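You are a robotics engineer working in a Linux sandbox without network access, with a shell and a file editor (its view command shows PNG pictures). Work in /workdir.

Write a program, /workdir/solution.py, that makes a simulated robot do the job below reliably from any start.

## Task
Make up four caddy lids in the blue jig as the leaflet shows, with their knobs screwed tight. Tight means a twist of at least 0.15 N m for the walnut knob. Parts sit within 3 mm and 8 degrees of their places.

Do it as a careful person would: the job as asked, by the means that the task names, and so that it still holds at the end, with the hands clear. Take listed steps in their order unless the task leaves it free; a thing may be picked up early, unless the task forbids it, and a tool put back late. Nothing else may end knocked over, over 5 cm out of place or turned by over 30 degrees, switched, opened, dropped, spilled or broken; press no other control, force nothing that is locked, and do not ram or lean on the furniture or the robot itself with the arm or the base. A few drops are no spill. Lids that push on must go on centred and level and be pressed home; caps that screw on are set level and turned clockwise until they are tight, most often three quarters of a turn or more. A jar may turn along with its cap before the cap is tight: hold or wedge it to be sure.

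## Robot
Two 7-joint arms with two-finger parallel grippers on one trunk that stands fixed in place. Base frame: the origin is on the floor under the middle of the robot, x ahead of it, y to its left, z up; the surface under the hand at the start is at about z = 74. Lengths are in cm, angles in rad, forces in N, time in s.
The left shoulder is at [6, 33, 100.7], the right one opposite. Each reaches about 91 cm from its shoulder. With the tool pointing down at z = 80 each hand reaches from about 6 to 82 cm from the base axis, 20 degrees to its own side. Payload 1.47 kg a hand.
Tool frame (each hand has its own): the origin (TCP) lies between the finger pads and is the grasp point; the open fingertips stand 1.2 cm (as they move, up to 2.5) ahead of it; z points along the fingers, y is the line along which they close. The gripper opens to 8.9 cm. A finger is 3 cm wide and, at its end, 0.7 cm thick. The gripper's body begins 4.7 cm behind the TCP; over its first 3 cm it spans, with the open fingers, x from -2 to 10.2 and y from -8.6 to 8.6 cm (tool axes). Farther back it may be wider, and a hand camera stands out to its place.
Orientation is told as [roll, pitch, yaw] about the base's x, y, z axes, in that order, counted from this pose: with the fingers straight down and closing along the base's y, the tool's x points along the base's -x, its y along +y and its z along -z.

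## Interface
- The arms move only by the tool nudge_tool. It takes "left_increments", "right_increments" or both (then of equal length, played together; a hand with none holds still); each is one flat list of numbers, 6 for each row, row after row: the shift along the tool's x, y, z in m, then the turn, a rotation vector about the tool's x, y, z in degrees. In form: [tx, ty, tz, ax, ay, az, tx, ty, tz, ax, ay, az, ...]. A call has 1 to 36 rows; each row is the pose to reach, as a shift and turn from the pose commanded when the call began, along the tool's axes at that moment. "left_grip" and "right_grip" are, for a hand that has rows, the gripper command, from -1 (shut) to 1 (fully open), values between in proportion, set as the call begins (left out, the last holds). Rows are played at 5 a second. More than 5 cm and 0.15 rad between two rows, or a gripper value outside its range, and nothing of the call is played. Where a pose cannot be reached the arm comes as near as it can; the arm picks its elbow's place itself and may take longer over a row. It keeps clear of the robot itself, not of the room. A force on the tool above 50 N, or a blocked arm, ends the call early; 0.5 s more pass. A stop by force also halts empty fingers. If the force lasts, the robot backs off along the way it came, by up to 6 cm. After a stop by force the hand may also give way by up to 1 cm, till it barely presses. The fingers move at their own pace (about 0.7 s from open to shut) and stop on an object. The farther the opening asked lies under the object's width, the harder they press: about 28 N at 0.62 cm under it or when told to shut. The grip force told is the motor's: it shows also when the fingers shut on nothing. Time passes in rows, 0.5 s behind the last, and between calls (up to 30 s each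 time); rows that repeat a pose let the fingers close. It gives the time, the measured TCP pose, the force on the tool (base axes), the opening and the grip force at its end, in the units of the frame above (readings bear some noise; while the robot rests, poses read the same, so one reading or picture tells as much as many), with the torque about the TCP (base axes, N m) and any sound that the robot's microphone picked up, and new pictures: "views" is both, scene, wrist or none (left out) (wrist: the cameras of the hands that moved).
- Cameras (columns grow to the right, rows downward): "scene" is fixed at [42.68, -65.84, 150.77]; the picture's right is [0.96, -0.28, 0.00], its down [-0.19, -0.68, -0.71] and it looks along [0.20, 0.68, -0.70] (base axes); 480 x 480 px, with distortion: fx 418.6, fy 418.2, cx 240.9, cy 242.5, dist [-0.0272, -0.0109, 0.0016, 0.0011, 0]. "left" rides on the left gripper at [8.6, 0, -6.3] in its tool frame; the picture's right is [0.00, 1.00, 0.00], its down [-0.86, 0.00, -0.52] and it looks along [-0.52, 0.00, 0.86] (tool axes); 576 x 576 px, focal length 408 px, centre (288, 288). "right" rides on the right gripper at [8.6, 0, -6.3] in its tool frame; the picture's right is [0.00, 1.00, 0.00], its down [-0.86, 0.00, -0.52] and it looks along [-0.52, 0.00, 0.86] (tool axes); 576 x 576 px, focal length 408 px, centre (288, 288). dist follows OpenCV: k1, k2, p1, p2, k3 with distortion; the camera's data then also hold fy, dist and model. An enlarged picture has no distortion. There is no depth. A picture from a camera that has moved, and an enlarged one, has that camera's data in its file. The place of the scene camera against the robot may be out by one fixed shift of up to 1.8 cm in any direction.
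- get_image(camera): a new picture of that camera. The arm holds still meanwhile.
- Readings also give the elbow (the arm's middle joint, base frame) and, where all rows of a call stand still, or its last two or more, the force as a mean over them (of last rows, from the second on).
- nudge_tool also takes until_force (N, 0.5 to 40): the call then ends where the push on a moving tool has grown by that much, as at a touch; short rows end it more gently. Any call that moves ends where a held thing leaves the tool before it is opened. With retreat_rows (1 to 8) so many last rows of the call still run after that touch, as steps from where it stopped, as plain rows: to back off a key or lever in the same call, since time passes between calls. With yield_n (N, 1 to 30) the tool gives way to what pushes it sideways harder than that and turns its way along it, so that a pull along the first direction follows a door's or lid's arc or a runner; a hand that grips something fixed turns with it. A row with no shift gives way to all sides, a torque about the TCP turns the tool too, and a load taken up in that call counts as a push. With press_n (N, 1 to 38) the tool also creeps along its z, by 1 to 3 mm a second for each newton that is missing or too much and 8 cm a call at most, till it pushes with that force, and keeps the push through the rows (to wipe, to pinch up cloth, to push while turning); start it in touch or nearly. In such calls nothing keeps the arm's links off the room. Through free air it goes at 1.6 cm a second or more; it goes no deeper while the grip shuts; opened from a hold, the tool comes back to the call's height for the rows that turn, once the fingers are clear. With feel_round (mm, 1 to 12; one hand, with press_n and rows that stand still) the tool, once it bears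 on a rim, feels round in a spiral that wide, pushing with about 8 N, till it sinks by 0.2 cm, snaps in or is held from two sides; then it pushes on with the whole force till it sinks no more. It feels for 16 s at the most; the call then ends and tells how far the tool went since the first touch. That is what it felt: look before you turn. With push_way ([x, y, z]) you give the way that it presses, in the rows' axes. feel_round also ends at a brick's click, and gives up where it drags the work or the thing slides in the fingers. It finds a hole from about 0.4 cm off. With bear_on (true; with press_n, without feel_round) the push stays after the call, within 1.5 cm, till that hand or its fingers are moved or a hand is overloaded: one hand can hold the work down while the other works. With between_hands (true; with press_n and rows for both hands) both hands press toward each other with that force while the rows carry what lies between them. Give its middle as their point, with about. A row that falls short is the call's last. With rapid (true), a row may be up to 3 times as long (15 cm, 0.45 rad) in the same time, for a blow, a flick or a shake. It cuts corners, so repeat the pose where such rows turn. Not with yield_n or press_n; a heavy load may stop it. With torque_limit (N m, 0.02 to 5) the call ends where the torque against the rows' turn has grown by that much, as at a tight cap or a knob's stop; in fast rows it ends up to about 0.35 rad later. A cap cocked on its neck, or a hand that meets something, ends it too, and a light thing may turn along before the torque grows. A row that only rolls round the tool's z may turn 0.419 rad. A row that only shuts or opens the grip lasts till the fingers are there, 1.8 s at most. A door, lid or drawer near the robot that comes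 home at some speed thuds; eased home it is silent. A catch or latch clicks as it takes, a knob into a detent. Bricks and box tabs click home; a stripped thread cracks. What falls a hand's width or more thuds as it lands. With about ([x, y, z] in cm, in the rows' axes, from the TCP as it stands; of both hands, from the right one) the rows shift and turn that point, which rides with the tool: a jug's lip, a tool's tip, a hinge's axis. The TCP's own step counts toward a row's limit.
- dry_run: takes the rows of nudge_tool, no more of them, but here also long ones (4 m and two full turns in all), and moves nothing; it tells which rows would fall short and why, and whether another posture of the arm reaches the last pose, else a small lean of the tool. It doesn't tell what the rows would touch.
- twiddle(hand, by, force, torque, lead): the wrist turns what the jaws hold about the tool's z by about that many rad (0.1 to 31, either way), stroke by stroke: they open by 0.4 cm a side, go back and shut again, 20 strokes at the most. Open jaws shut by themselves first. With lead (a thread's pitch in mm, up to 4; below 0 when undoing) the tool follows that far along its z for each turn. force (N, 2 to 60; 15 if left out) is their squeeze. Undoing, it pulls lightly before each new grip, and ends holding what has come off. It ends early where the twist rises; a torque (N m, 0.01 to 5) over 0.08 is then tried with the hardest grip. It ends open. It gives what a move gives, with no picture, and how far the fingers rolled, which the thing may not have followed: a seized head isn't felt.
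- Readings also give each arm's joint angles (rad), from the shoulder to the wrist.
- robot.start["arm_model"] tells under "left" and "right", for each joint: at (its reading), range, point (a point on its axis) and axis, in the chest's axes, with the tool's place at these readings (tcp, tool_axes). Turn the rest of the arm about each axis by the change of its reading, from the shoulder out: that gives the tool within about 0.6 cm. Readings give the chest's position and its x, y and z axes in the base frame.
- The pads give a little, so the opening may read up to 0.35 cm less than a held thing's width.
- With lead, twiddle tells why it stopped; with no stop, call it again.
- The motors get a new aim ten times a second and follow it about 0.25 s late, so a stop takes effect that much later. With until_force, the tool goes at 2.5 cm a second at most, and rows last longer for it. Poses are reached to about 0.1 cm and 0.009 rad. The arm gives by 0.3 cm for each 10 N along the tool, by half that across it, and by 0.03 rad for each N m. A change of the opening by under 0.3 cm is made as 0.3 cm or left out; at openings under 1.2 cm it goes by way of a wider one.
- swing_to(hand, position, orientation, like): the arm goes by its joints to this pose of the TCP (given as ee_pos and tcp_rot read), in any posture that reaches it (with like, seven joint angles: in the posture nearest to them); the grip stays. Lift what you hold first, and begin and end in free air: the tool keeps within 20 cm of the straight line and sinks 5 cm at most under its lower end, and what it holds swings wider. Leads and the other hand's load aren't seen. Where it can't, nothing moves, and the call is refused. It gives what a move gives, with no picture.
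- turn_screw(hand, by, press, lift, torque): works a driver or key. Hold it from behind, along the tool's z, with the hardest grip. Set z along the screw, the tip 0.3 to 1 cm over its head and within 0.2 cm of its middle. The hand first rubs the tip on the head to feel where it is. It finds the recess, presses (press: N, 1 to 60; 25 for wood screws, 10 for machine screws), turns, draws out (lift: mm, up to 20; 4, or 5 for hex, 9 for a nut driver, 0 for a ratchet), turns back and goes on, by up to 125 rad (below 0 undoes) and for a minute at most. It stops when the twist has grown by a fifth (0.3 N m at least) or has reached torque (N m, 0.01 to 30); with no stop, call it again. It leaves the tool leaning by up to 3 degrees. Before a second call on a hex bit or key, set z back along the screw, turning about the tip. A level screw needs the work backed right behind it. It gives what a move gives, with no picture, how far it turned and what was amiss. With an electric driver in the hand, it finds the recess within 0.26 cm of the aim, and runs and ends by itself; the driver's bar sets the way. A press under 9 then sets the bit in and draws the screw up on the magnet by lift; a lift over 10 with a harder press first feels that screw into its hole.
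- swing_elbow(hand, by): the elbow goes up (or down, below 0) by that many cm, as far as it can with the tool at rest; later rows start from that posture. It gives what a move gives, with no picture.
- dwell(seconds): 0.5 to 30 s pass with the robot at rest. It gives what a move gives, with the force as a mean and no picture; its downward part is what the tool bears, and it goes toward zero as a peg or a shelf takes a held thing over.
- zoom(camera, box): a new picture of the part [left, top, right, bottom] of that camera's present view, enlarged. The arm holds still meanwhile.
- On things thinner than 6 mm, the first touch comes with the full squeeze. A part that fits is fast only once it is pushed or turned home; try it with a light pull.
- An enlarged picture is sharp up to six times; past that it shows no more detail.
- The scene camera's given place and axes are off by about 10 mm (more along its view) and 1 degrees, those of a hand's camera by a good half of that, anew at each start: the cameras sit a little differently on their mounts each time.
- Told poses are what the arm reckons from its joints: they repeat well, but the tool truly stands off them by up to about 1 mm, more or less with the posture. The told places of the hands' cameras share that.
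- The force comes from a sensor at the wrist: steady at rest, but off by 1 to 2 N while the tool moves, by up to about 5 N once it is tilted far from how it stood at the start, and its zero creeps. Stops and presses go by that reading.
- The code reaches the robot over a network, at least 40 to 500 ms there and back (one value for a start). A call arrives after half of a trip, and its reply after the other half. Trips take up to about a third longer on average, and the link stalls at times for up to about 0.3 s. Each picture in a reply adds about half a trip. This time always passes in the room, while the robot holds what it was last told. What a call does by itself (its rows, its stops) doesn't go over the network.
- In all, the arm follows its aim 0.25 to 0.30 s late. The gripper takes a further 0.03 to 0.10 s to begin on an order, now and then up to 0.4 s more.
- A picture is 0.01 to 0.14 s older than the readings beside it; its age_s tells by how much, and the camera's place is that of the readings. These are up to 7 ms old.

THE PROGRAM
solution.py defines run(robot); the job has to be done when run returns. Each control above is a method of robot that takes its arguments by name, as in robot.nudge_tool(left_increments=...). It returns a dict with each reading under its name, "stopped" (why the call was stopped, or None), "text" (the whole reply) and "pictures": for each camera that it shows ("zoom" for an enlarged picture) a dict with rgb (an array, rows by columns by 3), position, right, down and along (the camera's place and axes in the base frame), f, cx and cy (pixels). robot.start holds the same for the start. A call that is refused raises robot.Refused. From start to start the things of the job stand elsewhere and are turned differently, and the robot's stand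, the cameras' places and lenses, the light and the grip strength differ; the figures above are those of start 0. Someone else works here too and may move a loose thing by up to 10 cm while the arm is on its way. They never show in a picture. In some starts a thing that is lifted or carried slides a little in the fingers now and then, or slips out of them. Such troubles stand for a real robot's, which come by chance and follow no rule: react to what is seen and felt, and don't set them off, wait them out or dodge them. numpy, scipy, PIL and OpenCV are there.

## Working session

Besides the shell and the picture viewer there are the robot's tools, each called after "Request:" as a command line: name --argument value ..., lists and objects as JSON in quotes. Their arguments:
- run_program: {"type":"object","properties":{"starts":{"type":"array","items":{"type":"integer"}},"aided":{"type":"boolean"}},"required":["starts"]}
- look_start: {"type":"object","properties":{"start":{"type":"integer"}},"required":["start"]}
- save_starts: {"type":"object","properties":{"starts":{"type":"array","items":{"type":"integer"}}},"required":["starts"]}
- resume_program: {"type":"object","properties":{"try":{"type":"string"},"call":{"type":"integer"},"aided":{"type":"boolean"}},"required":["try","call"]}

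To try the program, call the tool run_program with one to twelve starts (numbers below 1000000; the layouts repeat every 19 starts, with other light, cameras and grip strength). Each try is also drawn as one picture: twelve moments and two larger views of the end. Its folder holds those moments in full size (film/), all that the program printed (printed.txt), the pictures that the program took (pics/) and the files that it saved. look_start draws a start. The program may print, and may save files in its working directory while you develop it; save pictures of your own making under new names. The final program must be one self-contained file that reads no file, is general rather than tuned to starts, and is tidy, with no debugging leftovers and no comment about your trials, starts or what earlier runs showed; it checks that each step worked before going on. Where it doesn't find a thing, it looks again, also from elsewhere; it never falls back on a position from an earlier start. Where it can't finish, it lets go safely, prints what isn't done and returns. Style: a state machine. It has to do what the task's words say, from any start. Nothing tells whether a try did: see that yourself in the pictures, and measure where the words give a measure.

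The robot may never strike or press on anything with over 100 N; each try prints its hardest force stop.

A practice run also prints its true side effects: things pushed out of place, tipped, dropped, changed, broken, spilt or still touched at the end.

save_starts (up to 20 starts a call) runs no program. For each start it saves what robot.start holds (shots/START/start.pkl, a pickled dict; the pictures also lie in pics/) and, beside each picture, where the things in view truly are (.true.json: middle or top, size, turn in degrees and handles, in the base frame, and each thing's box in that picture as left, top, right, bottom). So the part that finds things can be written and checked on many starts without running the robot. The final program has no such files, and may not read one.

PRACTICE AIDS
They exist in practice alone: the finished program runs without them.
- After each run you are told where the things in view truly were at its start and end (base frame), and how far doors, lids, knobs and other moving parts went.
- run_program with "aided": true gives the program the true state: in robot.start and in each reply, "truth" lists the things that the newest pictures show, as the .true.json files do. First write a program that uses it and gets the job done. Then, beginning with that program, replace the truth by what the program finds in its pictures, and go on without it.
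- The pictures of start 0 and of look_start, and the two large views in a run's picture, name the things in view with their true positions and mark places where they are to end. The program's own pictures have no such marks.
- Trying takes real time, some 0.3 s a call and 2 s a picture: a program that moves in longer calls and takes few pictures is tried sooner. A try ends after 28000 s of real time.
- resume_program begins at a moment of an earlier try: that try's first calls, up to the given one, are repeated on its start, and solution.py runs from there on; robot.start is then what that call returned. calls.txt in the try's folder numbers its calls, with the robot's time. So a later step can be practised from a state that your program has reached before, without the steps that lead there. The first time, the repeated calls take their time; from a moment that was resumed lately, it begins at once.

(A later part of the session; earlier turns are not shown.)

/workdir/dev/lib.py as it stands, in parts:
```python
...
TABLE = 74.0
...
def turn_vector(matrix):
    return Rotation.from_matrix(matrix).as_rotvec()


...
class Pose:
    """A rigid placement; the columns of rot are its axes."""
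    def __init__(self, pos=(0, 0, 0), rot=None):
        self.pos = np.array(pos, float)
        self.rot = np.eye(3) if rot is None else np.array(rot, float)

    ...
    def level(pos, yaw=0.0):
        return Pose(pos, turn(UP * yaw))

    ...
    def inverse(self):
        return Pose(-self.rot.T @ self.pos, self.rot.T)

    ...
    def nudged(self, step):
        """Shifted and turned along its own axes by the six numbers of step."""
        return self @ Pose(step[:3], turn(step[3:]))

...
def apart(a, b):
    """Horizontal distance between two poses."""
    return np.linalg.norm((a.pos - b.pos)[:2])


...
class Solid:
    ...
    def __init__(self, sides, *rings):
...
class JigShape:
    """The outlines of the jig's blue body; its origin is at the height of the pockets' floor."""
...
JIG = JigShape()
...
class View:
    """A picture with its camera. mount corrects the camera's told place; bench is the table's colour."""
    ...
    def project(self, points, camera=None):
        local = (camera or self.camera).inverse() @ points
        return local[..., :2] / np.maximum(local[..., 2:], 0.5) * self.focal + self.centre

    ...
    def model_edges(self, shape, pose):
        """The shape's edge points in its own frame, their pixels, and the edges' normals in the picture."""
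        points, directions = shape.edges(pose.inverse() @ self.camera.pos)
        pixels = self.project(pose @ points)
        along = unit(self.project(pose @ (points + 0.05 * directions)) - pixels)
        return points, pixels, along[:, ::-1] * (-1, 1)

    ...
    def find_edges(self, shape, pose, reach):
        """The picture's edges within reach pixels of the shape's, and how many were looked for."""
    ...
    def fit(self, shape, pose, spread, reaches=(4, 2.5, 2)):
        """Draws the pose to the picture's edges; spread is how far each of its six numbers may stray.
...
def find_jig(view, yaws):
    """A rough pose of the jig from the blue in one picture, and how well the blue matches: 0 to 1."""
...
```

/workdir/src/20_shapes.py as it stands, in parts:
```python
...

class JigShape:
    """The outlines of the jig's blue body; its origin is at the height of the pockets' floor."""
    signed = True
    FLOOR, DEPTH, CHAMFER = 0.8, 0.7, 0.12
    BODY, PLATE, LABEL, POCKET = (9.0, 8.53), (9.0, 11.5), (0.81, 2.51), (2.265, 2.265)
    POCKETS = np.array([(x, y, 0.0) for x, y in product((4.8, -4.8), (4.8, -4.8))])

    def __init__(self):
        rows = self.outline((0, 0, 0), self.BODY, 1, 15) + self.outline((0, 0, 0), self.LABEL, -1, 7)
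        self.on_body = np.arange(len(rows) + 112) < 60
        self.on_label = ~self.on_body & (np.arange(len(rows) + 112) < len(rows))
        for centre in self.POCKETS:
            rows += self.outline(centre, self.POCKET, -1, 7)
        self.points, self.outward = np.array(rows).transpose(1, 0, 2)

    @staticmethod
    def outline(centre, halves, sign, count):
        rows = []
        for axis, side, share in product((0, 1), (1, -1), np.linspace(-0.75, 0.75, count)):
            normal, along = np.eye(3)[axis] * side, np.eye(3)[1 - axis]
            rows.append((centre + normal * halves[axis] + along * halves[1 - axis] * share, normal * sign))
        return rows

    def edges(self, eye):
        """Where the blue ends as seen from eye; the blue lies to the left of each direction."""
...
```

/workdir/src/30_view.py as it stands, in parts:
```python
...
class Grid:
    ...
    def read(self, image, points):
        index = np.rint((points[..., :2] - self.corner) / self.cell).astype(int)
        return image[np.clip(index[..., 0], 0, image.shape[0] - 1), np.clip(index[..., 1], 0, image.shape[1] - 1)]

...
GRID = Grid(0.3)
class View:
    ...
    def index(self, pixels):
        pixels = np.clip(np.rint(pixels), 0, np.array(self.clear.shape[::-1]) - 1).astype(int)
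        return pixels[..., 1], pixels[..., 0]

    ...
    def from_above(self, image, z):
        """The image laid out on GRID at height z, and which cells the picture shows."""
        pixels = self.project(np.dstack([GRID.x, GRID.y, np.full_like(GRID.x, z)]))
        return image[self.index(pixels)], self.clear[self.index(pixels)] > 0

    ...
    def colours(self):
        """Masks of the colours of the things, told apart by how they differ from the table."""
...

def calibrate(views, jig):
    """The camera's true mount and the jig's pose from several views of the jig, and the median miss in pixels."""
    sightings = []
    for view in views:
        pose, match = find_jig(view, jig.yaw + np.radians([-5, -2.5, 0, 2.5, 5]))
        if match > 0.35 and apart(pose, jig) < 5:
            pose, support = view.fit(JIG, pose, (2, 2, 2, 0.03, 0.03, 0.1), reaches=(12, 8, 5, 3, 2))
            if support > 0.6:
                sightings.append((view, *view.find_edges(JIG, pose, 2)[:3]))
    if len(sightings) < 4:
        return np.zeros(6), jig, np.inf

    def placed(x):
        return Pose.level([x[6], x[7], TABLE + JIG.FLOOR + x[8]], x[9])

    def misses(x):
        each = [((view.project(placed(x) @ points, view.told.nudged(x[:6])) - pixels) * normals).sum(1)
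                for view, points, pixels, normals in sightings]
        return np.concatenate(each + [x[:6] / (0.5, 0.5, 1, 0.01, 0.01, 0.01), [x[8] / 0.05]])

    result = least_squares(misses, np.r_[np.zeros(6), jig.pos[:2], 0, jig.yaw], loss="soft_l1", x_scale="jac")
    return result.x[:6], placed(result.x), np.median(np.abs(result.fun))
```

```bash
cd /workdir; cat src/40_arm.py; cat dev/collect.py; cat dev/mk.sh
```

```text
# ---------------------------------------------------------------- arms

OPEN = 8.9
SWING_LIMIT = np.radians(18)
LOOK = Pose([8.6, 0, -6.3], np.array([[0, 1, 0], [-0.856, 0, -0.517], [-0.517, 0, 0.856]]).T)


def fingertip(opening):
    """How far the fingertips stand ahead of the TCP."""
    return np.interp(opening, (0, 2.6, 4.4, 5.6, 7.0, OPEN), (2.46, 2.52, 2.4, 2.22, 1.92, 1.24))


class Arm:
    """One arm with its hand camera. It keeps track of the commanded pose, from which all rows count."""

    def __init__(self, robot, side):
        self.robot, self.side = robot, side
        self.sign = 1 if side == "left" else -1
        self.model = robot.start["arm_model"][side]
        joints = np.array(self.model["point"]) + robot.start["chest position"]
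        self.shoulder = joints[1]
        self.span = np.linalg.norm(joints[3] - joints[1]) + np.linalg.norm(joints[4] - joints[3])
        self.reply = robot.start
        self.aim = self.pose
        wrist = self.pose.inverse() @ joints[4]
        self.wrist_back, self.wrist_aside = -wrist[2], np.linalg.norm(wrist[:2])
        self.mount, self.bench, self.jig = np.zeros(6), None, None

    def read(self, name):
        return np.array(self.reply[f"{self.side}_{name}"])

    @property
    def pose(self):
        return Pose(self.read("ee_pos"),
                    Rotation.from_euler("xyz", self.read("tcp_rot")).as_matrix() @ turn([0, np.pi, 0]))

    @property
    def opening(self):
        return float(self.read("width"))

    def bearing(self, pos):
        return np.arctan2(*(pos - self.shoulder)[1::-1])

    def swing(self, pose):
        """How far the wrist is wound from its stop, at which the camera faces the shoulder: 0 to 2 pi."""
        return (self.sign * (pose.yaw - self.bearing(pose.pos))) % (2 * np.pi)

    def slack(self, pose):
        """How much of the arm's length is left over at this pose."""
        shoulder = pose.inverse() @ self.shoulder
        return self.span - np.hypot(np.linalg.norm(shoulder[:2]) - self.wrist_aside, shoulder[2] + self.wrist_back)

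    def reaches(self, pose, slack=0.5):
        return self.slack(pose) > slack and abs(self.swing(pose) - np.pi) < np.pi - SWING_LIMIT

    def drawn_in(self, pose, slack=0.8):
        """The pose, brought as far toward the shoulder as it takes to reach it."""
        inward = unit((self.shoulder - pose.pos) * (1, 1, 0))
        for _ in range(200):
            if self.slack(pose) > slack:
                break
            pose = pose.shifted(0.25 * inward)
        return pose

    def path(self, start, goal, step):
        """Poses along a straight line; the hand turns the way that stays clear of the wrist's stop."""
        spin = wrap(goal.yaw - start.yaw)
        if abs(spin) > 0.2 or apart(start, goal) > 5:
            wound = self.read("joint angles")[6] + np.pi
            wound += wrap(self.swing(start) - wound)
            spin = self.sign * (self.swing(goal) - wound) + self.bearing(goal.pos) - self.bearing(start.pos)
        lean = turn_vector((turn(UP * spin) @ start.rot).T @ goal.rot)
        count = int(np.ceil(max(1, np.linalg.norm(goal.pos - start.pos) / step,
                                np.hypot(spin, np.linalg.norm(lean)) / 0.13)))
        return [Pose(start.pos + (goal.pos - start.pos) * t, turn(UP * spin * t) @ start.rot @ turn(lean * t))
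                for t in np.arange(1, count + 1) / count]

    def rows(self, poses):
        steps = [self.aim.inverse() @ pose for pose in poses]
        return {f"{self.side}_increments":
                [float(x) for step in steps for x in (*step.pos / 100, *np.degrees(turn_vector(step.rot)))]}

    def play(self, poses, opening=None, **options):
        """Plays the poses as rows. Returns why the arm stopped early, or None."""
        if opening is not None:
            options[f"{self.side}_grip"] = float(np.clip(2 * opening / OPEN - 1, -1, 1))
        for first in range(0, len(poses), 36):
            rows = poses[first:first + 36]
            self.reply = self.robot.nudge_tool(**self.rows(rows), **options)
            miss = rows[-1].inverse() @ self.pose
            astray = np.linalg.norm(miss.pos) > 0.35 or miss.tilt > 0.03 or abs(miss.yaw) > 0.03
            if self.reply["stopped"] or astray:
                self.aim = self.pose
                return self.reply["stopped"] or "the arm fell short"
            self.aim = rows[-1].nudged(0.2 * np.r_[miss.pos, turn_vector(miss.rot)])
        return None

    def go(self, goal, step=4.0, **options):
        return self.play(self.path(self.aim, goal, step), **options)

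    def grip(self, opening):
        return self.play([self.aim] * 2, opening)

    def easy_posture(self, pose):
        """Joint angles with the elbow up, roughly those of this pose."""
        offset = pose.pos + UP * self.wrist_back - self.shoulder
        out = np.linalg.norm(offset[:2]) - self.wrist_aside
        bend = np.arccos(np.clip(np.hypot(out, offset[2]) / self.span, 0, 1))
        shoulder, elbow = np.arctan2(out, offset[2]) - bend - 0.25, 2 * bend + 0.4
        return [float(q) for q in (-self.sign * self.bearing(pose.pos), shoulder, 0, elbow, 0,
                                   np.pi - shoulder - elbow, self.swing(pose) - np.pi)]

    def swing_to(self, goal):
        rot = Rotation.from_matrix(goal.rot @ turn([0, np.pi, 0])).as_euler("xyz")
        self.reply = self.robot.swing_to(hand=self.side, position=goal.pos.tolist(), orientation=rot.tolist(),
                                         like=self.easy_posture(goal))
        self.aim = self.pose
        return self.reply["stopped"]

    def look(self):
        """A new picture, with the fingers blanked out."""
        view = View(self.robot.get_image(camera=self.side)["pictures"][self.side], self.mount, self.bench)
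        tip, inner = fingertip(self.opening), self.opening / 2
        finger = np.array([(x * half, inner + y, z) for x in (1, -1) for half, y, z in (
            (1.2, -0.05, tip + 0.1), (1.2, 0.9, tip + 0.1), (1.6, -0.05, tip - 1.0), (1.6, 1.6, tip - 1.0),
            (1.6, -0.05, -4.0), (2.2, 5.0, -3.0))])
        for side in (1, -1):
            view.blank(self.pose @ (finger * (1, side, 1)))
        return view

import pickle,time
def run(robot):
    arms=[Arm(robot,s) for s in('left','right')]
    jig,m=max((find_jig(View(p),np.radians(np.arange(-90,90,6))) for p in robot.start['pictures'].values()),key=lambda x:x[1])
    out={'truth':robot.start.get('truth')}
    def park(a):
        p=np.array([36,a.sign*50,100.]);r=a.go(Pose.tool(p,a.bearing(p)+a.sign*0.7))
        print('park',a.side,r,a.read('joint angles').round(1))
    park(arms[0])
    for a in arms[::-1]:
        V=[]
        for sw,pitch,d in [(35,-.3,28),(35,0,22),(110,0,25),(180,.35,26),(250,0,25)]:
            R=Pose.tool((0,0,0),a.bearing(jig.pos)+a.sign*np.radians(sw),pitch)
            cam=R@LOOK
            g=a.drawn_in(R.shifted(jig.pos-d*cam.rot[:,2]-cam.pos))
            r=a.go(g);V.append(a.look())
            if r: print('   ',a.side,sw,r,(a.pose.pos-g.pos).round(2),a.read('joint angles').round(1))
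        t=time.time();a.mount,a.jig,miss=calibrate(V,jig);jig=a.jig
        print(a.side,a.mount[:3].round(2),np.degrees(a.mount[3:]).round(2),a.jig.pos.round(2),round(a.jig.yaw,3),round(miss,2),round(time.time()-t,1))
        S=[]
        for dx,dy in [(-14,10),(-12,32)]:
            p=np.array([jig.pos[0]+dx,jig.pos[1]+a.sign*dy,108])
            yaw=a.sign*max(0,a.sign*a.bearing(p)+.4)
            g=a.drawn_in(Pose.tool(p,yaw,.15));r=a.go(g);S.append(a.look())
            if r: print('   ',a.side,'survey',r,(a.pose.pos-g.pos).round(2),a.read('joint angles').round(1))
        out[a.side]=dict(mount=a.mount,jig=(a.jig.pos,a.jig.yaw),views=[dict(rgb=v.rgb.astype(np.uint8),f=v.focal,cx=288,cy=288,position=v.told.pos,right=v.told.rot[:,0],down=v.told.rot[:,1],along=v.told.rot[:,2],clear=v.clear) for v in V+S])
        park(a)
    a.grip(0);a.grip(0);print('grip',a.read('grip_force'));a=arms[1];a.grip(0);a.grip(0);print('grip',a.read('grip_force'))
    pickle.dump(out,open('data.pkl','wb'))
#!/bin/bash
# usage: mk.sh extra.py   -> solution.py = library + extra
cd /workdir; cat src/[1-4]*.py "$@" > solution.py
```

```bash
cd /workdir; cat dev/fitjig2.py; cat dev/t_jig.py; cat runs/008_start5/printed.txt; ls runs/008_start5 runs/008_start5/pics
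```

```text
exec(open('fitjig.py').read().split('# init')[0])
g=np.array([58.018,5.99,.004,75.47,74.78,9.03,8.52,4.8,4.8,2.27,.15,.15,.81,2.51,.02])
F=[np.load('fix_r4.npy')[:6] for c in C]
def measure(c,fix,g,rng):
    P,T,N,K=model(g);z=c['f']/408
    uv=proj(c,fix,P);t=proj(c,fix,P[:,1]+T*.1)-uv[:,1];t/=np.linalg.norm(t,axis=1)[:,None]
    n=np.c_[-t[:,1],t[:,0]];n*=np.sign(((proj(c,fix,P[:,1]+N*.1)-uv[:,1])*n).sum(1))[:,None]
    j=np.argmax((uv*n[:,None]).sum(2),1);u=uv[np.arange(len(j)),j]
    tt,pr=prof(c['rgb'][...,0].astype(np.float32),u,n,round(rng*z)+1)
    gr=ndi.gaussian_filter1d(pr,1.2,axis=1,order=1)
    k=np.clip(gr.argmax(1),1,len(tt)-2);i=np.arange(len(k));a,b,cc=gr[i,k-1],gr[i,k],gr[i,k+1]
    off=tt[k]+.5*np.clip((a-cc)/(2*(a-2*b+cc)-1e-9),-1,1)
    ok=(b>5)&(u>6).all(1)&(u<570).all(1)&~((K==1)&(abs(N[:,0])>.5))
    return (i[ok],j[ok],(u+off[:,None]*n)[ok],n[ok],z)
for rng in [3,2,2]:
    obs=[measure(c,f,g,rng) for c,f in zip(C,F)]
    free=[4,6,8,9,11,12,13,14]
    def res(v,split=False):
        gg=g.copy();gg[free]=v[:len(free)];P=model(gg)[0];FF=v[len(free):].reshape(-1,6)
        r=[((proj(c,f,P[i,j])-u)*n).sum(1) for c,f,(i,j,u,n,z) in zip(C,list(FF)+[FF[8]]*2,obs)]
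        return r if split else np.concatenate(r)
    v=least_squares(res,np.r_[g[free],np.ravel(F[:9])],loss='soft_l1',f_scale=.3,x_scale='jac',max_nfev=30).x
    g[free]=v[:len(free)];F=list(v[len(free):].reshape(-1,6));F+=[F[8]]*2
    print(dict(zip(keys,np.round(g,3).tolist())),np.array([np.median(abs(r)) for r in res(v,1)]))
print(np.array(F)*[1,1,1,57.3,57.3,57.3])
K=model(g)[3]
for r,o in zip(res(v,1),obs): print([(k,j,round(float(np.median(r[(K[o[0]]==k)&(o[1]==j)])),2)) for k in range(3) for j in range(3) if ((K[o[0]]==k)&(o[1]==j)).any()])
for mode in ['told','toolpos','tool']:
    CC=[]
    for c in C:
        c=dict(c);p,R=c['pose']
        if mode!='told': c['position']=p+R@[8.6,0,-6.3]
        if mode=='tool': c['right']=R[:,1];c['along']=R@[-.517,0,.856];c['down']=R@[-.856,0,-.517]
        CC.append(c)
    def res2(v,split=False):
        gg=g.copy();gg[:3]=v[6:9];gg[3:5]+=v[9];P=model(gg)[0]
        r=[((proj(c,v[:6],P[i,j])-u)*n).sum(1) for c,(i,j,u,n,z) in zip(CC[:9],obs)]
        return r if split else np.concatenate(r)
    v2=least_squares(res2,np.r_[F[0],g[:3],0],loss='soft_l1',x_scale='jac').x
    print(mode,v2*[1,1,1,57.3,57.3,57.3,1,1,1,1],np.array([np.median(abs(r)) for r in res2(v2,1)]))
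from lib import *
import pickle,time
for i in range(19):
    s=pickle.load(open(f'../shots/{i}/start.pkl','rb'));o=[];t=time.time()
    for c in ['scene','left','right']:
        p,m=find_jig(View(s['pictures'][c]),np.radians(np.arange(-90,90,6)))
        o.append('%s %.1f %.1f %3.0f %.2f'%(c[0],*p.pos[:2],np.degrees(p.yaw),m) if p else '-')
    print(i,' | '.join(o),round(time.time()-t,1))
park left None [ 0.5 -0.7 -0.8  2.3 -0.5  1.3 -2. ]
right [ 0.3  -0.11  0.4 ] [0.06 0.25 0.03] [48.   -4.03 74.75] 0.003 0.22 0.9
park right None [ 0.5 -0.7 -0.8  2.3 -0.5  1.4 -2. ]
left [-0.26  0.11  2.26] [0.36 0.08 0.24] [47.95 -4.07 74.89] -0.008 0.73 0.6
park left None [ 0.7 -0.9 -0.9  2.3 -0.6  1.5 -1.8]
grip 23.1
grip 22.9
runs/008_start5:
calls.txt
data.pkl
film
film.png
pics
printed.txt
solution.py

runs/008_start5/pics:
000_left.json
000_left.png
000_right.json
000_right.png
000_scene.json
000_scene.png
004_right.json
004_right.png
006_right.json
006_right.png
009_right.json
009_right.png
011_right.json
011_right.png
014_right.json
014_right.png
017_right.json
017_right.png
019_right.json
019_right.png
023_left.json
023_left.png
026_left.json
026_left.png
028_left.json
028_left.png
031_left.json
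031_left.png
033_left.json
033_left.png
036_left.json
036_left.png
038_left.json
038_left.png
```

View /workdir/start0/pics/000_scene.png

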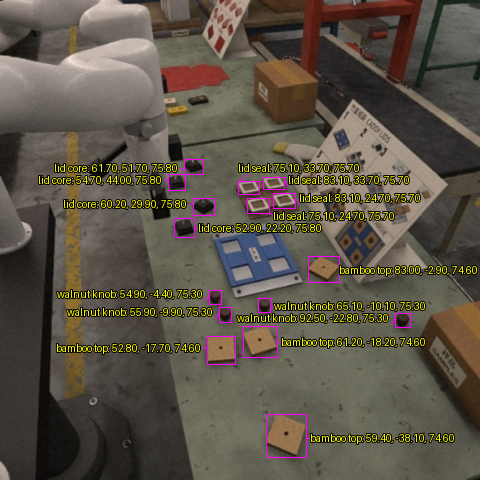

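```bash
cd /workdir; cat src/[1-4]*.py > dev/lib.py; cat > dev/t_cal.py <<'EOF'
from lib import *
import pickle,sys
def load(s,side):
    d=pickle.load(open(f'../runs/008_start{s}/data.pkl','rb'));V=[]
    for p in d[side]['views']:
        v=View(p);v.clear=p['clear'].copy();V.append(v)
    return d,V
if __name__=='__main__':
  s,side=int(sys.argv[1]),sys.argv[2]
  d,V=load(s,side)
  jig=Pose.level(*d[side]['jig'])
  ims=[]
  for v in V[:5]:
    pose,match=find_jig(v,jig.yaw+np.radians([-5,-2.5,0,2.5,5]))
    p2,sup=v.fit(JIG,pose,(2,2,2,.03,.03,.1),reaches=(12,8,5,3,2))
    print(pose.pos.round(2),round(match,2),p2.pos.round(2),round(p2.tilt,3),round(sup,2))
    im=np.ascontiguousarray(cv2.resize(v.rgb.astype(np.uint8),None,fx=2,fy=2))
    pts,px,n=v.model_edges(JIG,p2)
    for q in px: cv2.circle(im,tuple(np.rint(q*2+.5).astype(int)),1,(255,0,0),-1)
    for q in v.find_edges(JIG,p2,2)[1]: cv2.circle(im,tuple(np.rint(q*2+.5).astype(int)),1,(255,255,0),-1)
    c=np.rint(v.project(p2.pos)*2).astype(int);c=np.clip(c,400,752)
    ims.append(im[c[1]-400:c[1]+400,c[0]-400:c[0]+400])
  cv2.imwrite('../tmp/a.png',np.vstack([np.hstack(ims[:2]),np.hstack(ims[3:5])])[...,::-1])
EOF
cd dev; OMP_NUM_THREADS=1 python t_cal.py 5 left
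```

```text
[48.  -4.  74.8] 0.42 [46.28 -3.72 76.45] 0.01 0.9
[48.  -4.  74.8] 0.35 [47.82 -4.13 75.23] 0.091 0.31
[47.7 -4.  74.8] 0.44 [47.34 -4.98 76.83] 0.014 0.85
[47.4 -4.6 74.8] 0.48 [48.05 -4.55 77.1 ] 0.007 0.85
[48.  -4.6 74.8] 0.44 [49.08 -3.7  76.8 ] 0.007 0.89
```

View /workdir/tmp/a.png

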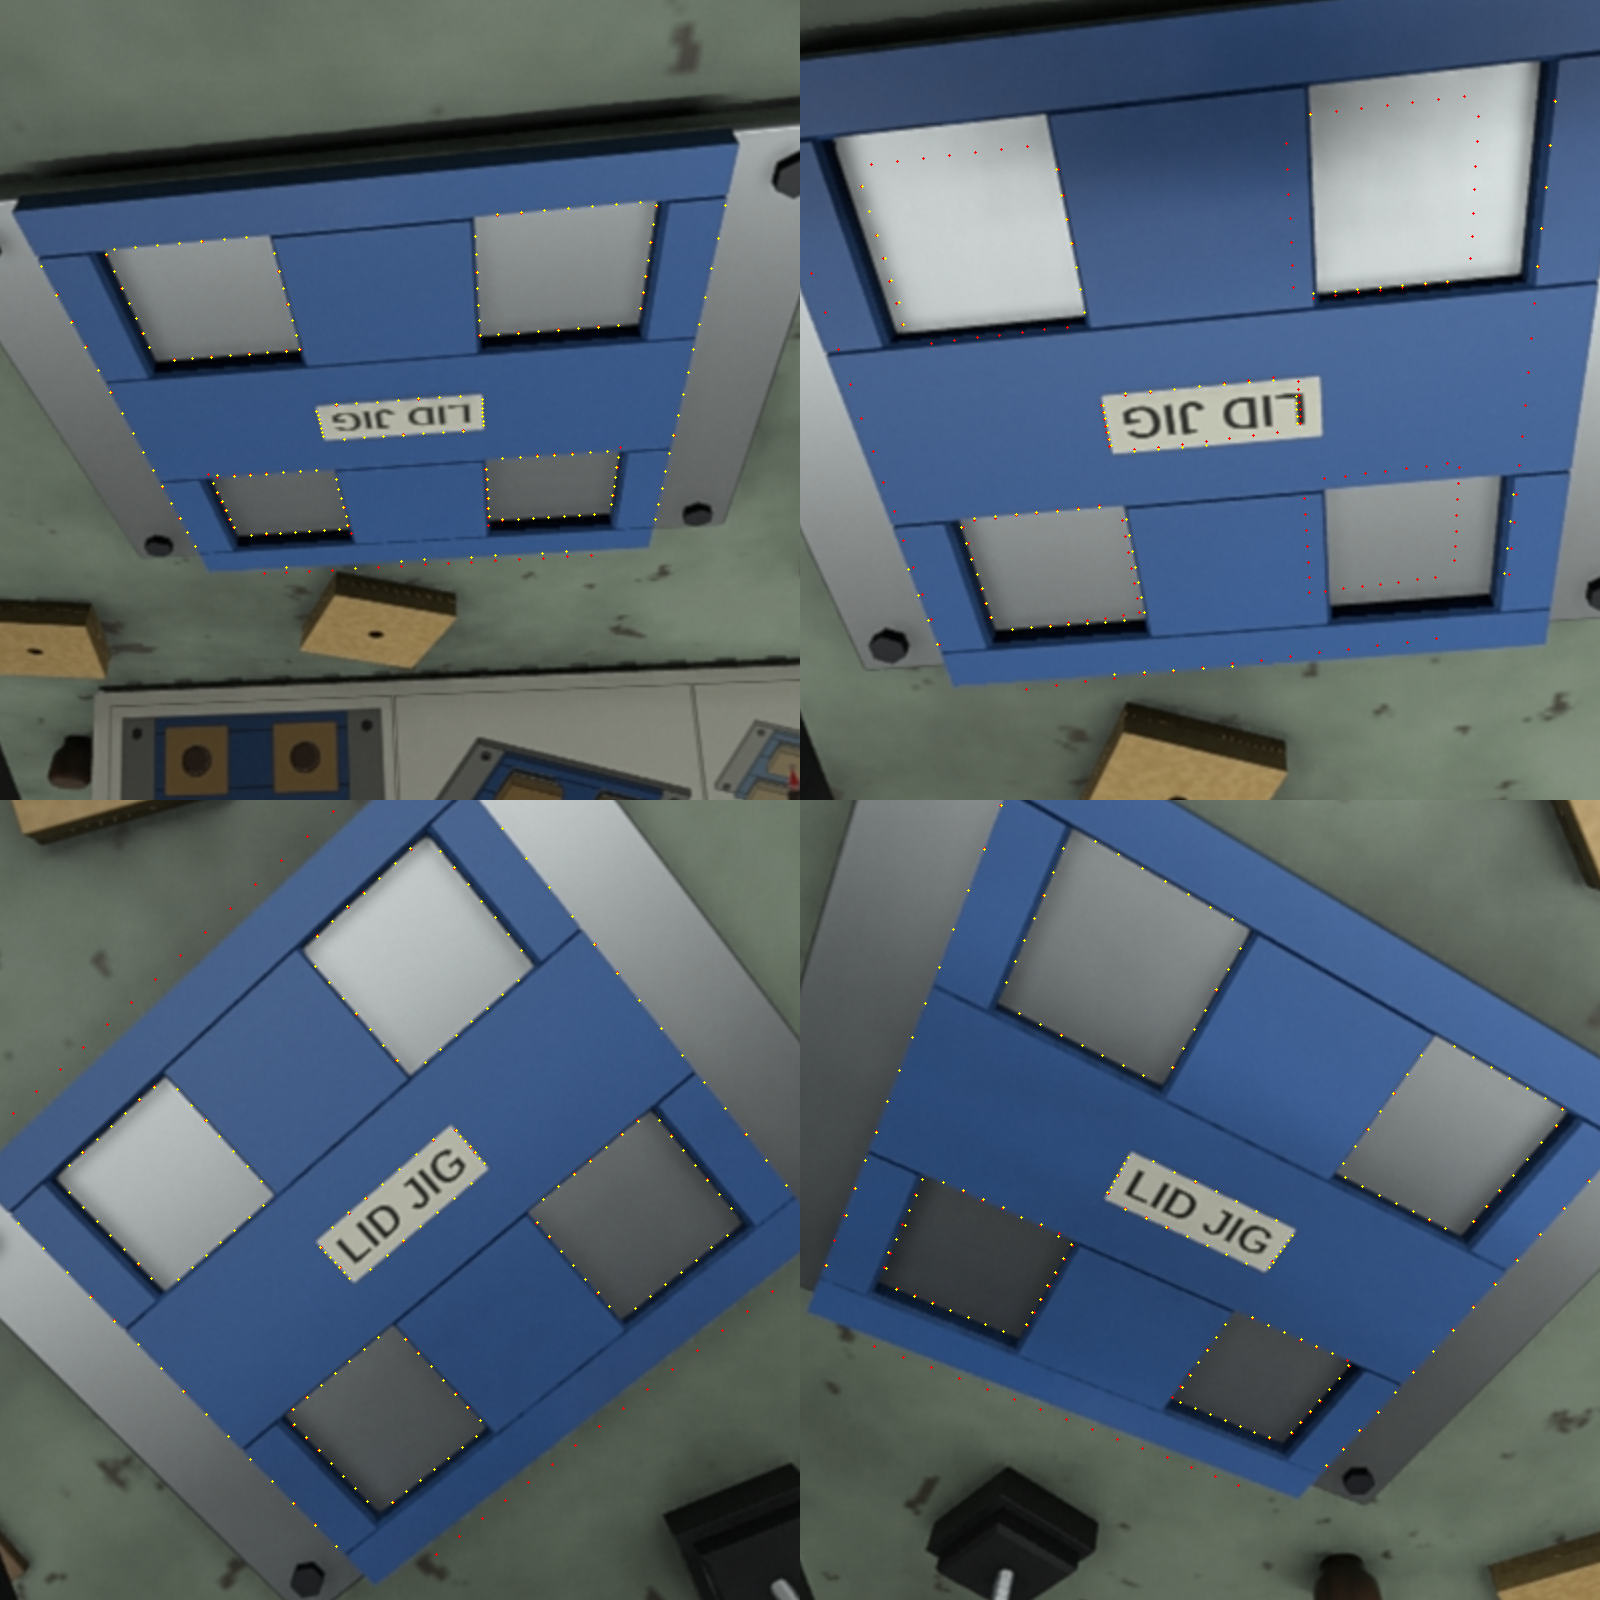

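```bash
cd /workdir/dev; cat > t_cal2.py <<'EOF'
from t_cal import *
import lib,time
JigShape.BODY=(8.53,8.53)
JIG.__init__()
ALL=[]
for s in (0,5,12,7,16,9):
  for side in ('left','right'):
    d,V=load(s,side);jig=Pose.level(*d[side]['jig']);jig=Pose.level([*np.rint(jig.pos[:2]),74.8],0)
    S=[];o=[]
    for v in V[:5]:
        best=(0,None,None)
        for dz in (-2.4,-1.2,0,1.2,2.4):
            v.camera=v.told.nudged(np.array([0,0,dz,0,0,0]))
            pose,match=find_jig(v,[0.])
            if match>best[0]: best=(match,pose,v.camera,dz)
        v.camera=best[2]
        p2,sup=v.fit(JIG,best[1],(2,2,2,.03,.03,.1),reaches=(12,8,5,3,2))
        o.append('%.2f/%.1f/%.2f'%(best[0],best[3],sup))
        if sup>.6: S.append((v,*v.find_edges(JIG,p2,2)[:3]))
    print(s,side,V[0].focal,*o)
    for freef in (0,1):
      f0=V[0].focal
      def misses(x):
        P=Pose.level([x[6],x[7],74.8+x[8]],x[9]);r=[]
        for v,pts,px,n in S:
            l=v.told.nudged(x[:6]).inverse()@(P@pts);u=l[:,:2]/l[:,2:]
            u=u*(1+freef*(x[10]+x[11]*(u*u).sum(1,keepdims=True)))
            r.append(((u*f0+v.centre-px)*n).sum(1))
        return np.concatenate(r+[x[:6]/(.5,.5,2,.01,.01,.01),[x[8]/.05],x[10:]/.1])
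      r=least_squares(misses,np.r_[np.zeros(6),jig.pos[:2],0,0,0,0],loss='soft_l1',f_scale=.5,x_scale='jac');x=r.x
      print('    ',x[:3].round(2),np.degrees(x[3:6]).round(2),x[6:9].round(3),x[9:].round(4),np.median(abs(r.fun)).round(2))
EOF
OMP_NUM_THREADS=1 python t_cal2.py; cat ../runs/008_start5/pics/023_left.json
```

```text
0 left 407.7 0.83/0.0/0.98 0.88/0.0/0.98 0.92/0.0/0.96 0.99/0.0/0.93 0.88/0.0/0.98
     [ 0.13 -0.02  0.34] [-0.18 -0.15 -0.18] [ 6.7902e+01  6.1630e+00 -5.8000e-02] [0.0021 0.     0.    ] 0.33
     [ 0.14 -0.04  0.19] [-0.23 -0.18 -0.12] [ 6.790e+01  6.164e+00 -6.500e-02] [ 0.0011  0.0071 -0.0016] 0.33
0 right 407.7 0.81/1.2/0.98 0.85/1.2/0.98 0.82/1.2/0.90 0.83/1.2/0.93 0.84/1.2/0.91
     [ 0.88 -0.34  0.66] [0.49 0.16 0.87] [ 6.7944e+01  6.0510e+00 -3.8000e-02] [-0.0066  0.      0.    ] 0.29
     [ 0.89 -0.37  0.47] [0.42 0.14 0.89] [ 6.7943e+01  6.0500e+00 -4.2000e-02] [-0.0071  0.0088 -0.0003] 0.28
5 left 407.7 0.82/2.4/0.98 0.86/2.4/0.99 0.92/2.4/0.92 0.95/2.4/0.96 0.90/2.4/0.96
     [-0.32  0.09  2.35] [ 0.41  0.21 -0.06] [ 4.796e+01 -4.076e+00  3.900e-02] [-0.0024  0.      0.    ] 0.58
     [-0.32  0.1   2.23] [ 0.42  0.21 -0.07] [ 4.796e+01 -4.076e+00  3.800e-02] [-0.0022  0.0035  0.0157] 0.56
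5 right 407.7 0.79/0.0/0.99 0.86/0.0/0.99 0.88/0.0/0.98 0.95/0.0/0.96 0.85/0.0/0.95
     [ 0.3  -0.07  0.41] [ 0.16  0.24 -0.04] [48.005 -4.029 -0.05 ] [0.0038 0.     0.    ] 0.21
     [ 0.3  -0.08  0.29] [ 0.14  0.23 -0.04] [48.005 -4.03  -0.053] [0.0038 0.0044 0.0095] 0.22
12 left 407.7 0.84/-1.2/0.99 0.82/-1.2/1.00 0.86/-1.2/0.93 0.92/0.0/0.96 0.83/0.0/0.99
     [0.05 0.46 0.04] [-0.16 -0.67  0.74] [ 57.918 -13.971  -0.105] [-0.0085  0.      0.    ] 0.22
     [0.05 0.46 0.03] [-0.18 -0.67  0.73] [ 57.918 -13.971  -0.105] [-0.0083  0.0014 -0.0065] 0.21
12 right 407.7 0.84/1.2/0.96 0.79/1.2/0.99 0.86/0.0/0.98 0.92/0.0/0.96 0.81/1.2/0.95
     [-0.14 -0.91  0.43] [-0.43  0.29  0.02] [ 58.054 -13.957  -0.08 ] [0.0039 0.     0.    ] 0.21
     [-0.15 -0.91  0.33] [-0.44  0.31 -0.01] [ 58.054 -13.955  -0.082] [0.0045 0.0025 0.015 ] 0.21
7 left 407.7 0.78/0.0/0.98 0.81/0.0/0.99 0.84/0.0/0.93 0.86/0.0/0.95 0.81/0.0/0.99
     [-0.09  0.29 -0.5 ] [ 0.08  0.71 -0.36] [63.068 -8.913  0.12 ] [0.0064 0.     0.    ] 0.2
     [-0.09  0.27 -0.74] [ 0.03  0.71 -0.35] [63.066 -8.913  0.118] [0.0064 0.0099 0.0046] 0.21
7 right 407.7 0.80/0.0/0.98 0.80/0.0/0.99 0.83/0.0/0.96 0.86/0.0/0.94 0.86/0.0/0.94
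     [ 0.13 -0.06 -0.27] [-0.48  0.56  0.09] [ 6.2906e+01 -9.0300e+00  1.6000e-02] [-0.0013  0.      0.    ] 0.21
     [ 0.12 -0.08 -0.38] [-0.53  0.58  0.05] [ 6.2904e+01 -9.0300e+00  1.5000e-02] [-0.0004  0.0058 -0.0073] 0.22
16 left 407.7 0.81/1.2/0.98 0.88/0.0/0.99 0.82/0.0/0.96 0.94/0.0/0.95 0.81/1.2/0.98
     [-0.42 -0.32  0.06] [ 0.29  1.74 -1.61] [67.928  5.958  0.186] [0.0334 0.     0.    ] 0.43
     [-0.41 -0.39 -0.46] [ 0.11  1.66 -1.47] [67.922  5.959  0.174] [ 0.0309  0.0244 -0.01  ] 0.41
16 right 407.7 0.81/0.0/0.97 0.90/0.0/0.99 0.88/0.0/0.92 0.92/0.0/0.95 0.86/0.0/0.95
     [ 0.17 -0.42 -0.13] [-0.27 -0.85 -0.02] [ 6.7942e+01  6.0530e+00 -6.5000e-02] [0.0014 0.     0.    ] 0.27
     [ 0.17 -0.44 -0.33] [-0.33 -0.84 -0.02] [ 6.7939e+01  6.0520e+00 -6.3000e-02] [0.0015 0.0079 0.0058] 0.28
9 left 407.7 0.78/1.2/0.98 0.86/0.0/0.99 0.86/0.0/0.92 0.90/0.0/0.96 0.84/0.0/0.98
     [-0.35 -0.27 -0.18] [ 0.54  0.17 -0.43] [52.985 -9.028  0.191] [0.0039 0.     0.    ] 0.34
     [-0.35 -0.27 -0.29] [ 0.54  0.17 -0.41] [52.985 -9.027  0.19 ] [0.0036 0.0029 0.0153] 0.33
9 right 407.7 0.81/1.2/0.98 0.90/1.2/0.99 0.89/1.2/0.96 0.89/1.2/0.95 0.89/1.2/0.96
     [-0.37 -0.47  1.16] [-0.3   0.4  -0.25] [53.119 -9.04  -0.082] [-0.0029  0.      0.    ] 0.25
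     [-0.37 -0.46  1.04] [-0.3   0.4  -0.23] [53.119 -9.039 -0.085] [-0.0031  0.0027  0.0194] 0.25
{"position": [27.2, -1.63, 93.35], "right": [0.1137, 0.9935, 0.0004], "down": [0.6581, -0.0756, 0.7492], "along": [0.7443, -0.0849, -0.6624], "f": 407.7, "cx": 288.0, "cy": 288.0, "age_s": 0.039}
```

```bash
cd /workdir/dev; cat > t_cal3.py <<'EOF'
from t_cal import *
import lib,time
np.set_printoptions(suppress=True,linewidth=200)
JigShape.BODY=(8.53,8.53)
JIG.__init__()
ALL={}
for s in (0,5,12,7,16,9):
  for side in ('left','right'):
    d,V=load(s,side);jig=Pose.level(*d[side]['jig']);jig=Pose.level([*np.rint(jig.pos[:2]),74.8],0)
    S=[];o=[]
    for v in V[:7]:
        best=(0,None,None)
        for dz in (-2.4,-1.2,0,1.2,2.4):
            v.camera=v.told.nudged(np.array([0,0,dz,0,0,0]))
            pose,match=find_jig(v,[0.])
            if match>best[0]: best=(match,pose,v.camera,dz)
        if best[0]<.5: continue
        v.camera=best[2]
        p2,sup=v.fit(JIG,best[1],(2,2,2,.03,.03,.1),reaches=(12,8,5,3,2))
        p2,sup=v.fit(JIG,p2,(2,2,2,.1,.1,.1),reaches=(2,2))
        pts,px,n,_=v.find_edges(JIG,p2,2)
        if sup>.6: S.append((v.told,v.camera.inverse()@p2,np.median(abs(((v.project(p2@pts)-px)*n).sum(1))),len(pts)))
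    def misses(x,split=False):
        P=Pose.level([x[6],x[7],74.8+x[8]],x[9]).inverse();r=[]
        for told,C,*_ in S:
            e=P@(told.nudged(x[:6])@C);r.append(np.r_[e.pos,turn_vector(e.rot)])
        r=np.array(r)
        if split: return r
        return np.r_[(r/(.05,.05,.05,.004,.004,.002)).ravel(),x[:6]/(.5,.5,1,.01,.01,.01),x[8]/.08]
    r=least_squares(misses,np.r_[np.zeros(6),jig.pos[:2],0,0],loss='soft_l1',f_scale=2,x_scale='jac');x=r.x
    print(s,side,x[:3].round(2),np.degrees(x[3:6]).round(2),x[6:9].round(3),x[9:].round(4))
    ALL[s,side]=x
    if s in (5,16):
      for e,q in zip(misses(x,1),S): print('       ',e[:3].round(2),(e[3:]*1000).round(1),round(q[2],2),q[3])
    else: print('       ',misses(x,1).std(0).round(4))
pickle.dump(ALL,open('mounts.pkl','wb'))
EOF
OMP_NUM_THREADS=1 python t_cal3.py
```

```text
0 left [0.15 0.06 0.27] [-0.1  -0.2  -0.31] [67.884  6.166 -0.006] [0.0038]
        [0.0268 0.0247 0.0713 0.0019 0.0032 0.0007]
0 right [ 0.92 -0.31  0.61] [0.52 0.06 0.57] [67.924  6.052 -0.004] [-0.0017]
        [0.0151 0.0285 0.0365 0.0021 0.0028 0.0003]
5 left [-0.19  0.15  2.32] [ 0.56 -0.08  0.12] [47.946 -4.072  0.009] [-0.007]
        [-0.03 -0.06  0.03] [ 1.3 -2.2 -1.5] 0.15 181
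        [0.01 0.02 0.07] [ 0.9 -1.2 -0.8] 0.17 182
        [0.02 0.05 0.01] [ 1.4 -5.3 -0.3] 0.14 194
        [-0.02 -0.07  0.  ] [ 1.2 -4.3 -0.9] 0.12 193
        [ 0.02  0.04 -0.03] [-0.5 -2.5  1.2] 0.16 182
        [ 0.    0.01 -0.12] [-0.7 -8.5  2.6] 0.17 185
5 right [ 0.38 -0.06  0.36] [0.11 0.06 0.28] [47.988 -4.029 -0.008] [-0.0026]
        [-0.03 -0.01  0.03] [ 0.5 -0.6 -0.1] 0.14 183
        [0.   0.01 0.02] [ 0.   1.2 -0.2] 0.15 183
        [ 0.02 -0.04  0.02] [ 0.3 -2.6  0.2] 0.15 199
        [0.   0.   0.02] [-1.5  0.7  0.7] 0.1 193
        [ 0.02  0.02 -0.01] [1.5 2.5 0.1] 0.22 184
        [-0.01  0.01 -0.1 ] [ 0.7 -4.  -0.7] 0.13 185
12 left [-0.05  0.54 -0.05] [-0.11 -0.43  0.29] [ 57.898 -13.962  -0.02 ] [0.0006]
        [0.0163 0.0148 0.0675 0.0013 0.0027 0.0008]
12 right [-0.06 -0.83  0.34] [-0.38  0.11  0.31] [ 58.03  -13.959  -0.001] [-0.0023]
        [0.0121 0.0077 0.0502 0.0014 0.0024 0.0008]
7 left [ 0.03  0.22 -0.42] [ 0.03  0.44 -0.17] [63.069 -8.917  0.023] [0.0019]
        [0.021  0.0174 0.0421 0.0014 0.002  0.0005]
7 right [ 0.11 -0.   -0.28] [-0.36  0.61  0.08] [62.906 -9.028  0.004] [-0.0009]
        [0.0106 0.0062 0.0472 0.0008 0.0027 0.0005]
16 left [ 0.11 -0.43  0.16] [ 0.14  0.55 -0.24] [67.952  5.962  0.064] [0.0042]
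        [ 0.03 -0.05  0.01] [-1.8 -1.4 -0.5] 0.16 181
        [ 0.02  0.11 -0.1 ] [2.4 1.8 2.5] 0.12 183
        [ 0.05 -0.02  0.07] [ 2.1 -1.5 -0.7] 0.18 193
        [ 0.01 -0.02  0.09] [ 3.7  3.  -0.7] 0.1 192
        [-0.05 -0.01  0.05] [-0.4  7.7 -2. ] 0.18 182
        [-0.06  0.03 -0.16] [-1.1 -1.6  1.7] 0.14 185
16 right [ 0.17 -0.31 -0.19] [-0.12 -0.87  0.1 ] [67.942  6.044 -0.007] [-0.0012]
        [-0.02 -0.   -0.03] [-0.1  2.1 -0.1] 0.13 180
        [-0.   -0.   -0.01] [-1.4  3.8 -0.2] 0.13 183
        [ 0.03 -0.04 -0.02] [-0.5 -1.9  1.2] 0.18 184
        [-0.    0.    0.02] [-0.7  1.4  0.6] 0.12 191
        [0.01 0.03 0.05] [1.4 3.8 0. ] 0.18 191
        [-0.02  0.02 -0.01] [ 1.7 -2.  -1.7] 0.2 185
9 left [-0.17 -0.36 -0.08] [ 0.48 -0.25 -0.03] [52.978 -9.024  0.048] [-0.0052]
        [0.0148 0.0347 0.0483 0.0008 0.0014 0.0009]
9 right [-0.3  -0.45  1.09] [-0.33  0.23 -0.04] [53.099 -9.036 -0.026] [-0.0076]
        [0.021  0.019  0.0356 0.0017 0.0014 0.0005]
```

```bash
cd /workdir; python - <<'EOF'
import re
p='src/20_shapes.py';s=open(p).read()
old=s[s.index('class JigShape:'):s.index('    @staticmethod\n    def outline(centre')]
new='''class JigShape:
    """The outlines of the jig's blue body; its origin is at the height of the pockets' floor."""
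    signed = True
    FLOOR, DEPTH, CHAMFER = 0.8, 0.7, 0.12
    BODY, PLATE, LABEL, POCKET = (8.53, 8.53), (9.0, 11.5), (0.81, 2.51), (2.265, 2.265)
    POCKETS = np.array([(x, y, 0.0) for x, y in product((4.8, -4.8), (4.8, -4.8))])

    def __init__(self):
        body, label = self.outline((0, 0, 0), self.BODY, 1, 15), self.outline((0, 0, 0), self.LABEL, -1, 7)
        pockets = [row for centre in self.POCKETS for row in self.outline(centre, self.POCKET, -1, 7)]
        self.points, self.outward = np.array(body + label + pockets).transpose(1, 0, 2)
        self.on_body, self.on_label, _ = np.repeat(np.eye(3, dtype=bool), (len(body), len(label), len(pockets)), 1)

'''
s=s.replace(old,new);open(p,'w').write(s)
p='src/30_view.py';s=open(p).read()
s=s[:s.index('def calibrate(')]+'''def sight_jig(view, rough):
    """The jig's pose in the camera's frame, found without trusting the camera's mount; None if it does not show."""
    tries = []
    for along in (0, 1.2, -1.2, 2.4, -2.4):
        view.camera = view.told.nudged(np.r_[0, 0, along, 0, 0, 0])
        tries.append((*find_jig(view, [rough.yaw]), view.camera))
    pose, match, view.camera = max(tries, key=lambda found: found[1])
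    if match < 0.5 or apart(pose, rough) > 5:
        return None
    pose, _ = view.fit(JIG, pose, (2, 2, 2, 0.03, 0.03, 0.1), reaches=(12, 8, 5, 3, 2))
    pose, support = view.fit(JIG, pose, (2, 2, 2, 0.1, 0.1, 0.1), reaches=(2, 2))
    return view.camera.inverse() @ pose if support > 0.7 else None


def calibrate(sightings, rough):
    """The camera's mount and the jig's pose that agree best with pairs of told camera and sighted jig."""
    def placed(x):
        return Pose.level([x[6], x[7], TABLE + JIG.FLOOR + x[8]], x[9])

    def misses(x):
        gaps = [placed(x).inverse() @ told.nudged(x[:6]) @ sighted for told, sighted in sightings]
        each = [np.r_[gap.pos, turn_vector(gap.rot)] / (0.05, 0.05, 0.05, 0.004, 0.004, 0.002) for gap in gaps]
        return np.concatenate(each + [x[:6] / (0.5, 0.5, 1, 0.01, 0.01, 0.01), [x[8] / 0.08]])

    best = least_squares(misses, np.r_[np.zeros(6), rough.pos[:2], 0, rough.yaw], loss="soft_l1", f_scale=2,
                         x_scale="jac").x
    return best[:6], placed(best)
'''
open(p,'w').write(s)
EOF
cat src/[1-4]*.py > dev/lib.py; cd dev; cat > t_col.py <<'EOF'
from t_cal import *
M=pickle.load(open('mounts.pkl','rb'))
def views(s,side):
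    d,V=load(s,side);x=M[s,side];jig=Pose.level([x[6],x[7],74.8+x[8]],x[9])
    for v in V: v.camera=v.told.nudged(x[:6])
    T=[]
    for v in V[:5]:
        t,seen=v.from_above(v.tones,TABLE)
        l=np.abs((jig.inverse()@np.dstack([GRID.x,GRID.y,GRID.x*0]))[...,:2])
        ring=(l<np.add(JIG.PLATE,8)).all(2)&~(l<np.add(JIG.PLATE,1.5)).all(2)
        T.append(t[ring&seen])
    b=np.median(np.concatenate(T),0)
    for v in V: v.bench=b
    return d,V,jig
if __name__=='__main__':
  rows=[]
  for s in map(int,sys.argv[1:]):
    a=[];b=[]
    for side,ks in(('left',(6,5)),('right',(5,6))):
        d,V,jig=views(s,side);print(s,side,V[0].bench.round(2))
        for k in ks:
            v=V[k];im=np.zeros((576,576,3),np.uint8)
            for n,c in dict(table=(60,90,60),core=(255,0,255),seal=(255,255,255),top=(255,200,0),knob=(255,0,0),jig=(0,0,255)).items(): im[v.colours[n]]=c
            im[v.clear==0]//=3
            a.append(v.rgb.astype(np.uint8)[::-1,::-1]);b.append(im[::-1,::-1])
    rows+=[np.hstack(a),np.hstack(b)]
  cv2.imwrite('../tmp/a.png',cv2.resize(np.vstack(rows),None,fx=.8,fy=.8,interpolation=cv2.INTER_AREA)[...,::-1])
EOF
OMP_NUM_THREADS=1 python t_col.py 0 5
```

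```text
0 left [ 0.01 -0.15  4.7 ]
0 right [-0.07 -0.12  4.75]
5 left [-0.09 -0.13  4.72]
5 right [-0.08 -0.12  4.66]
```

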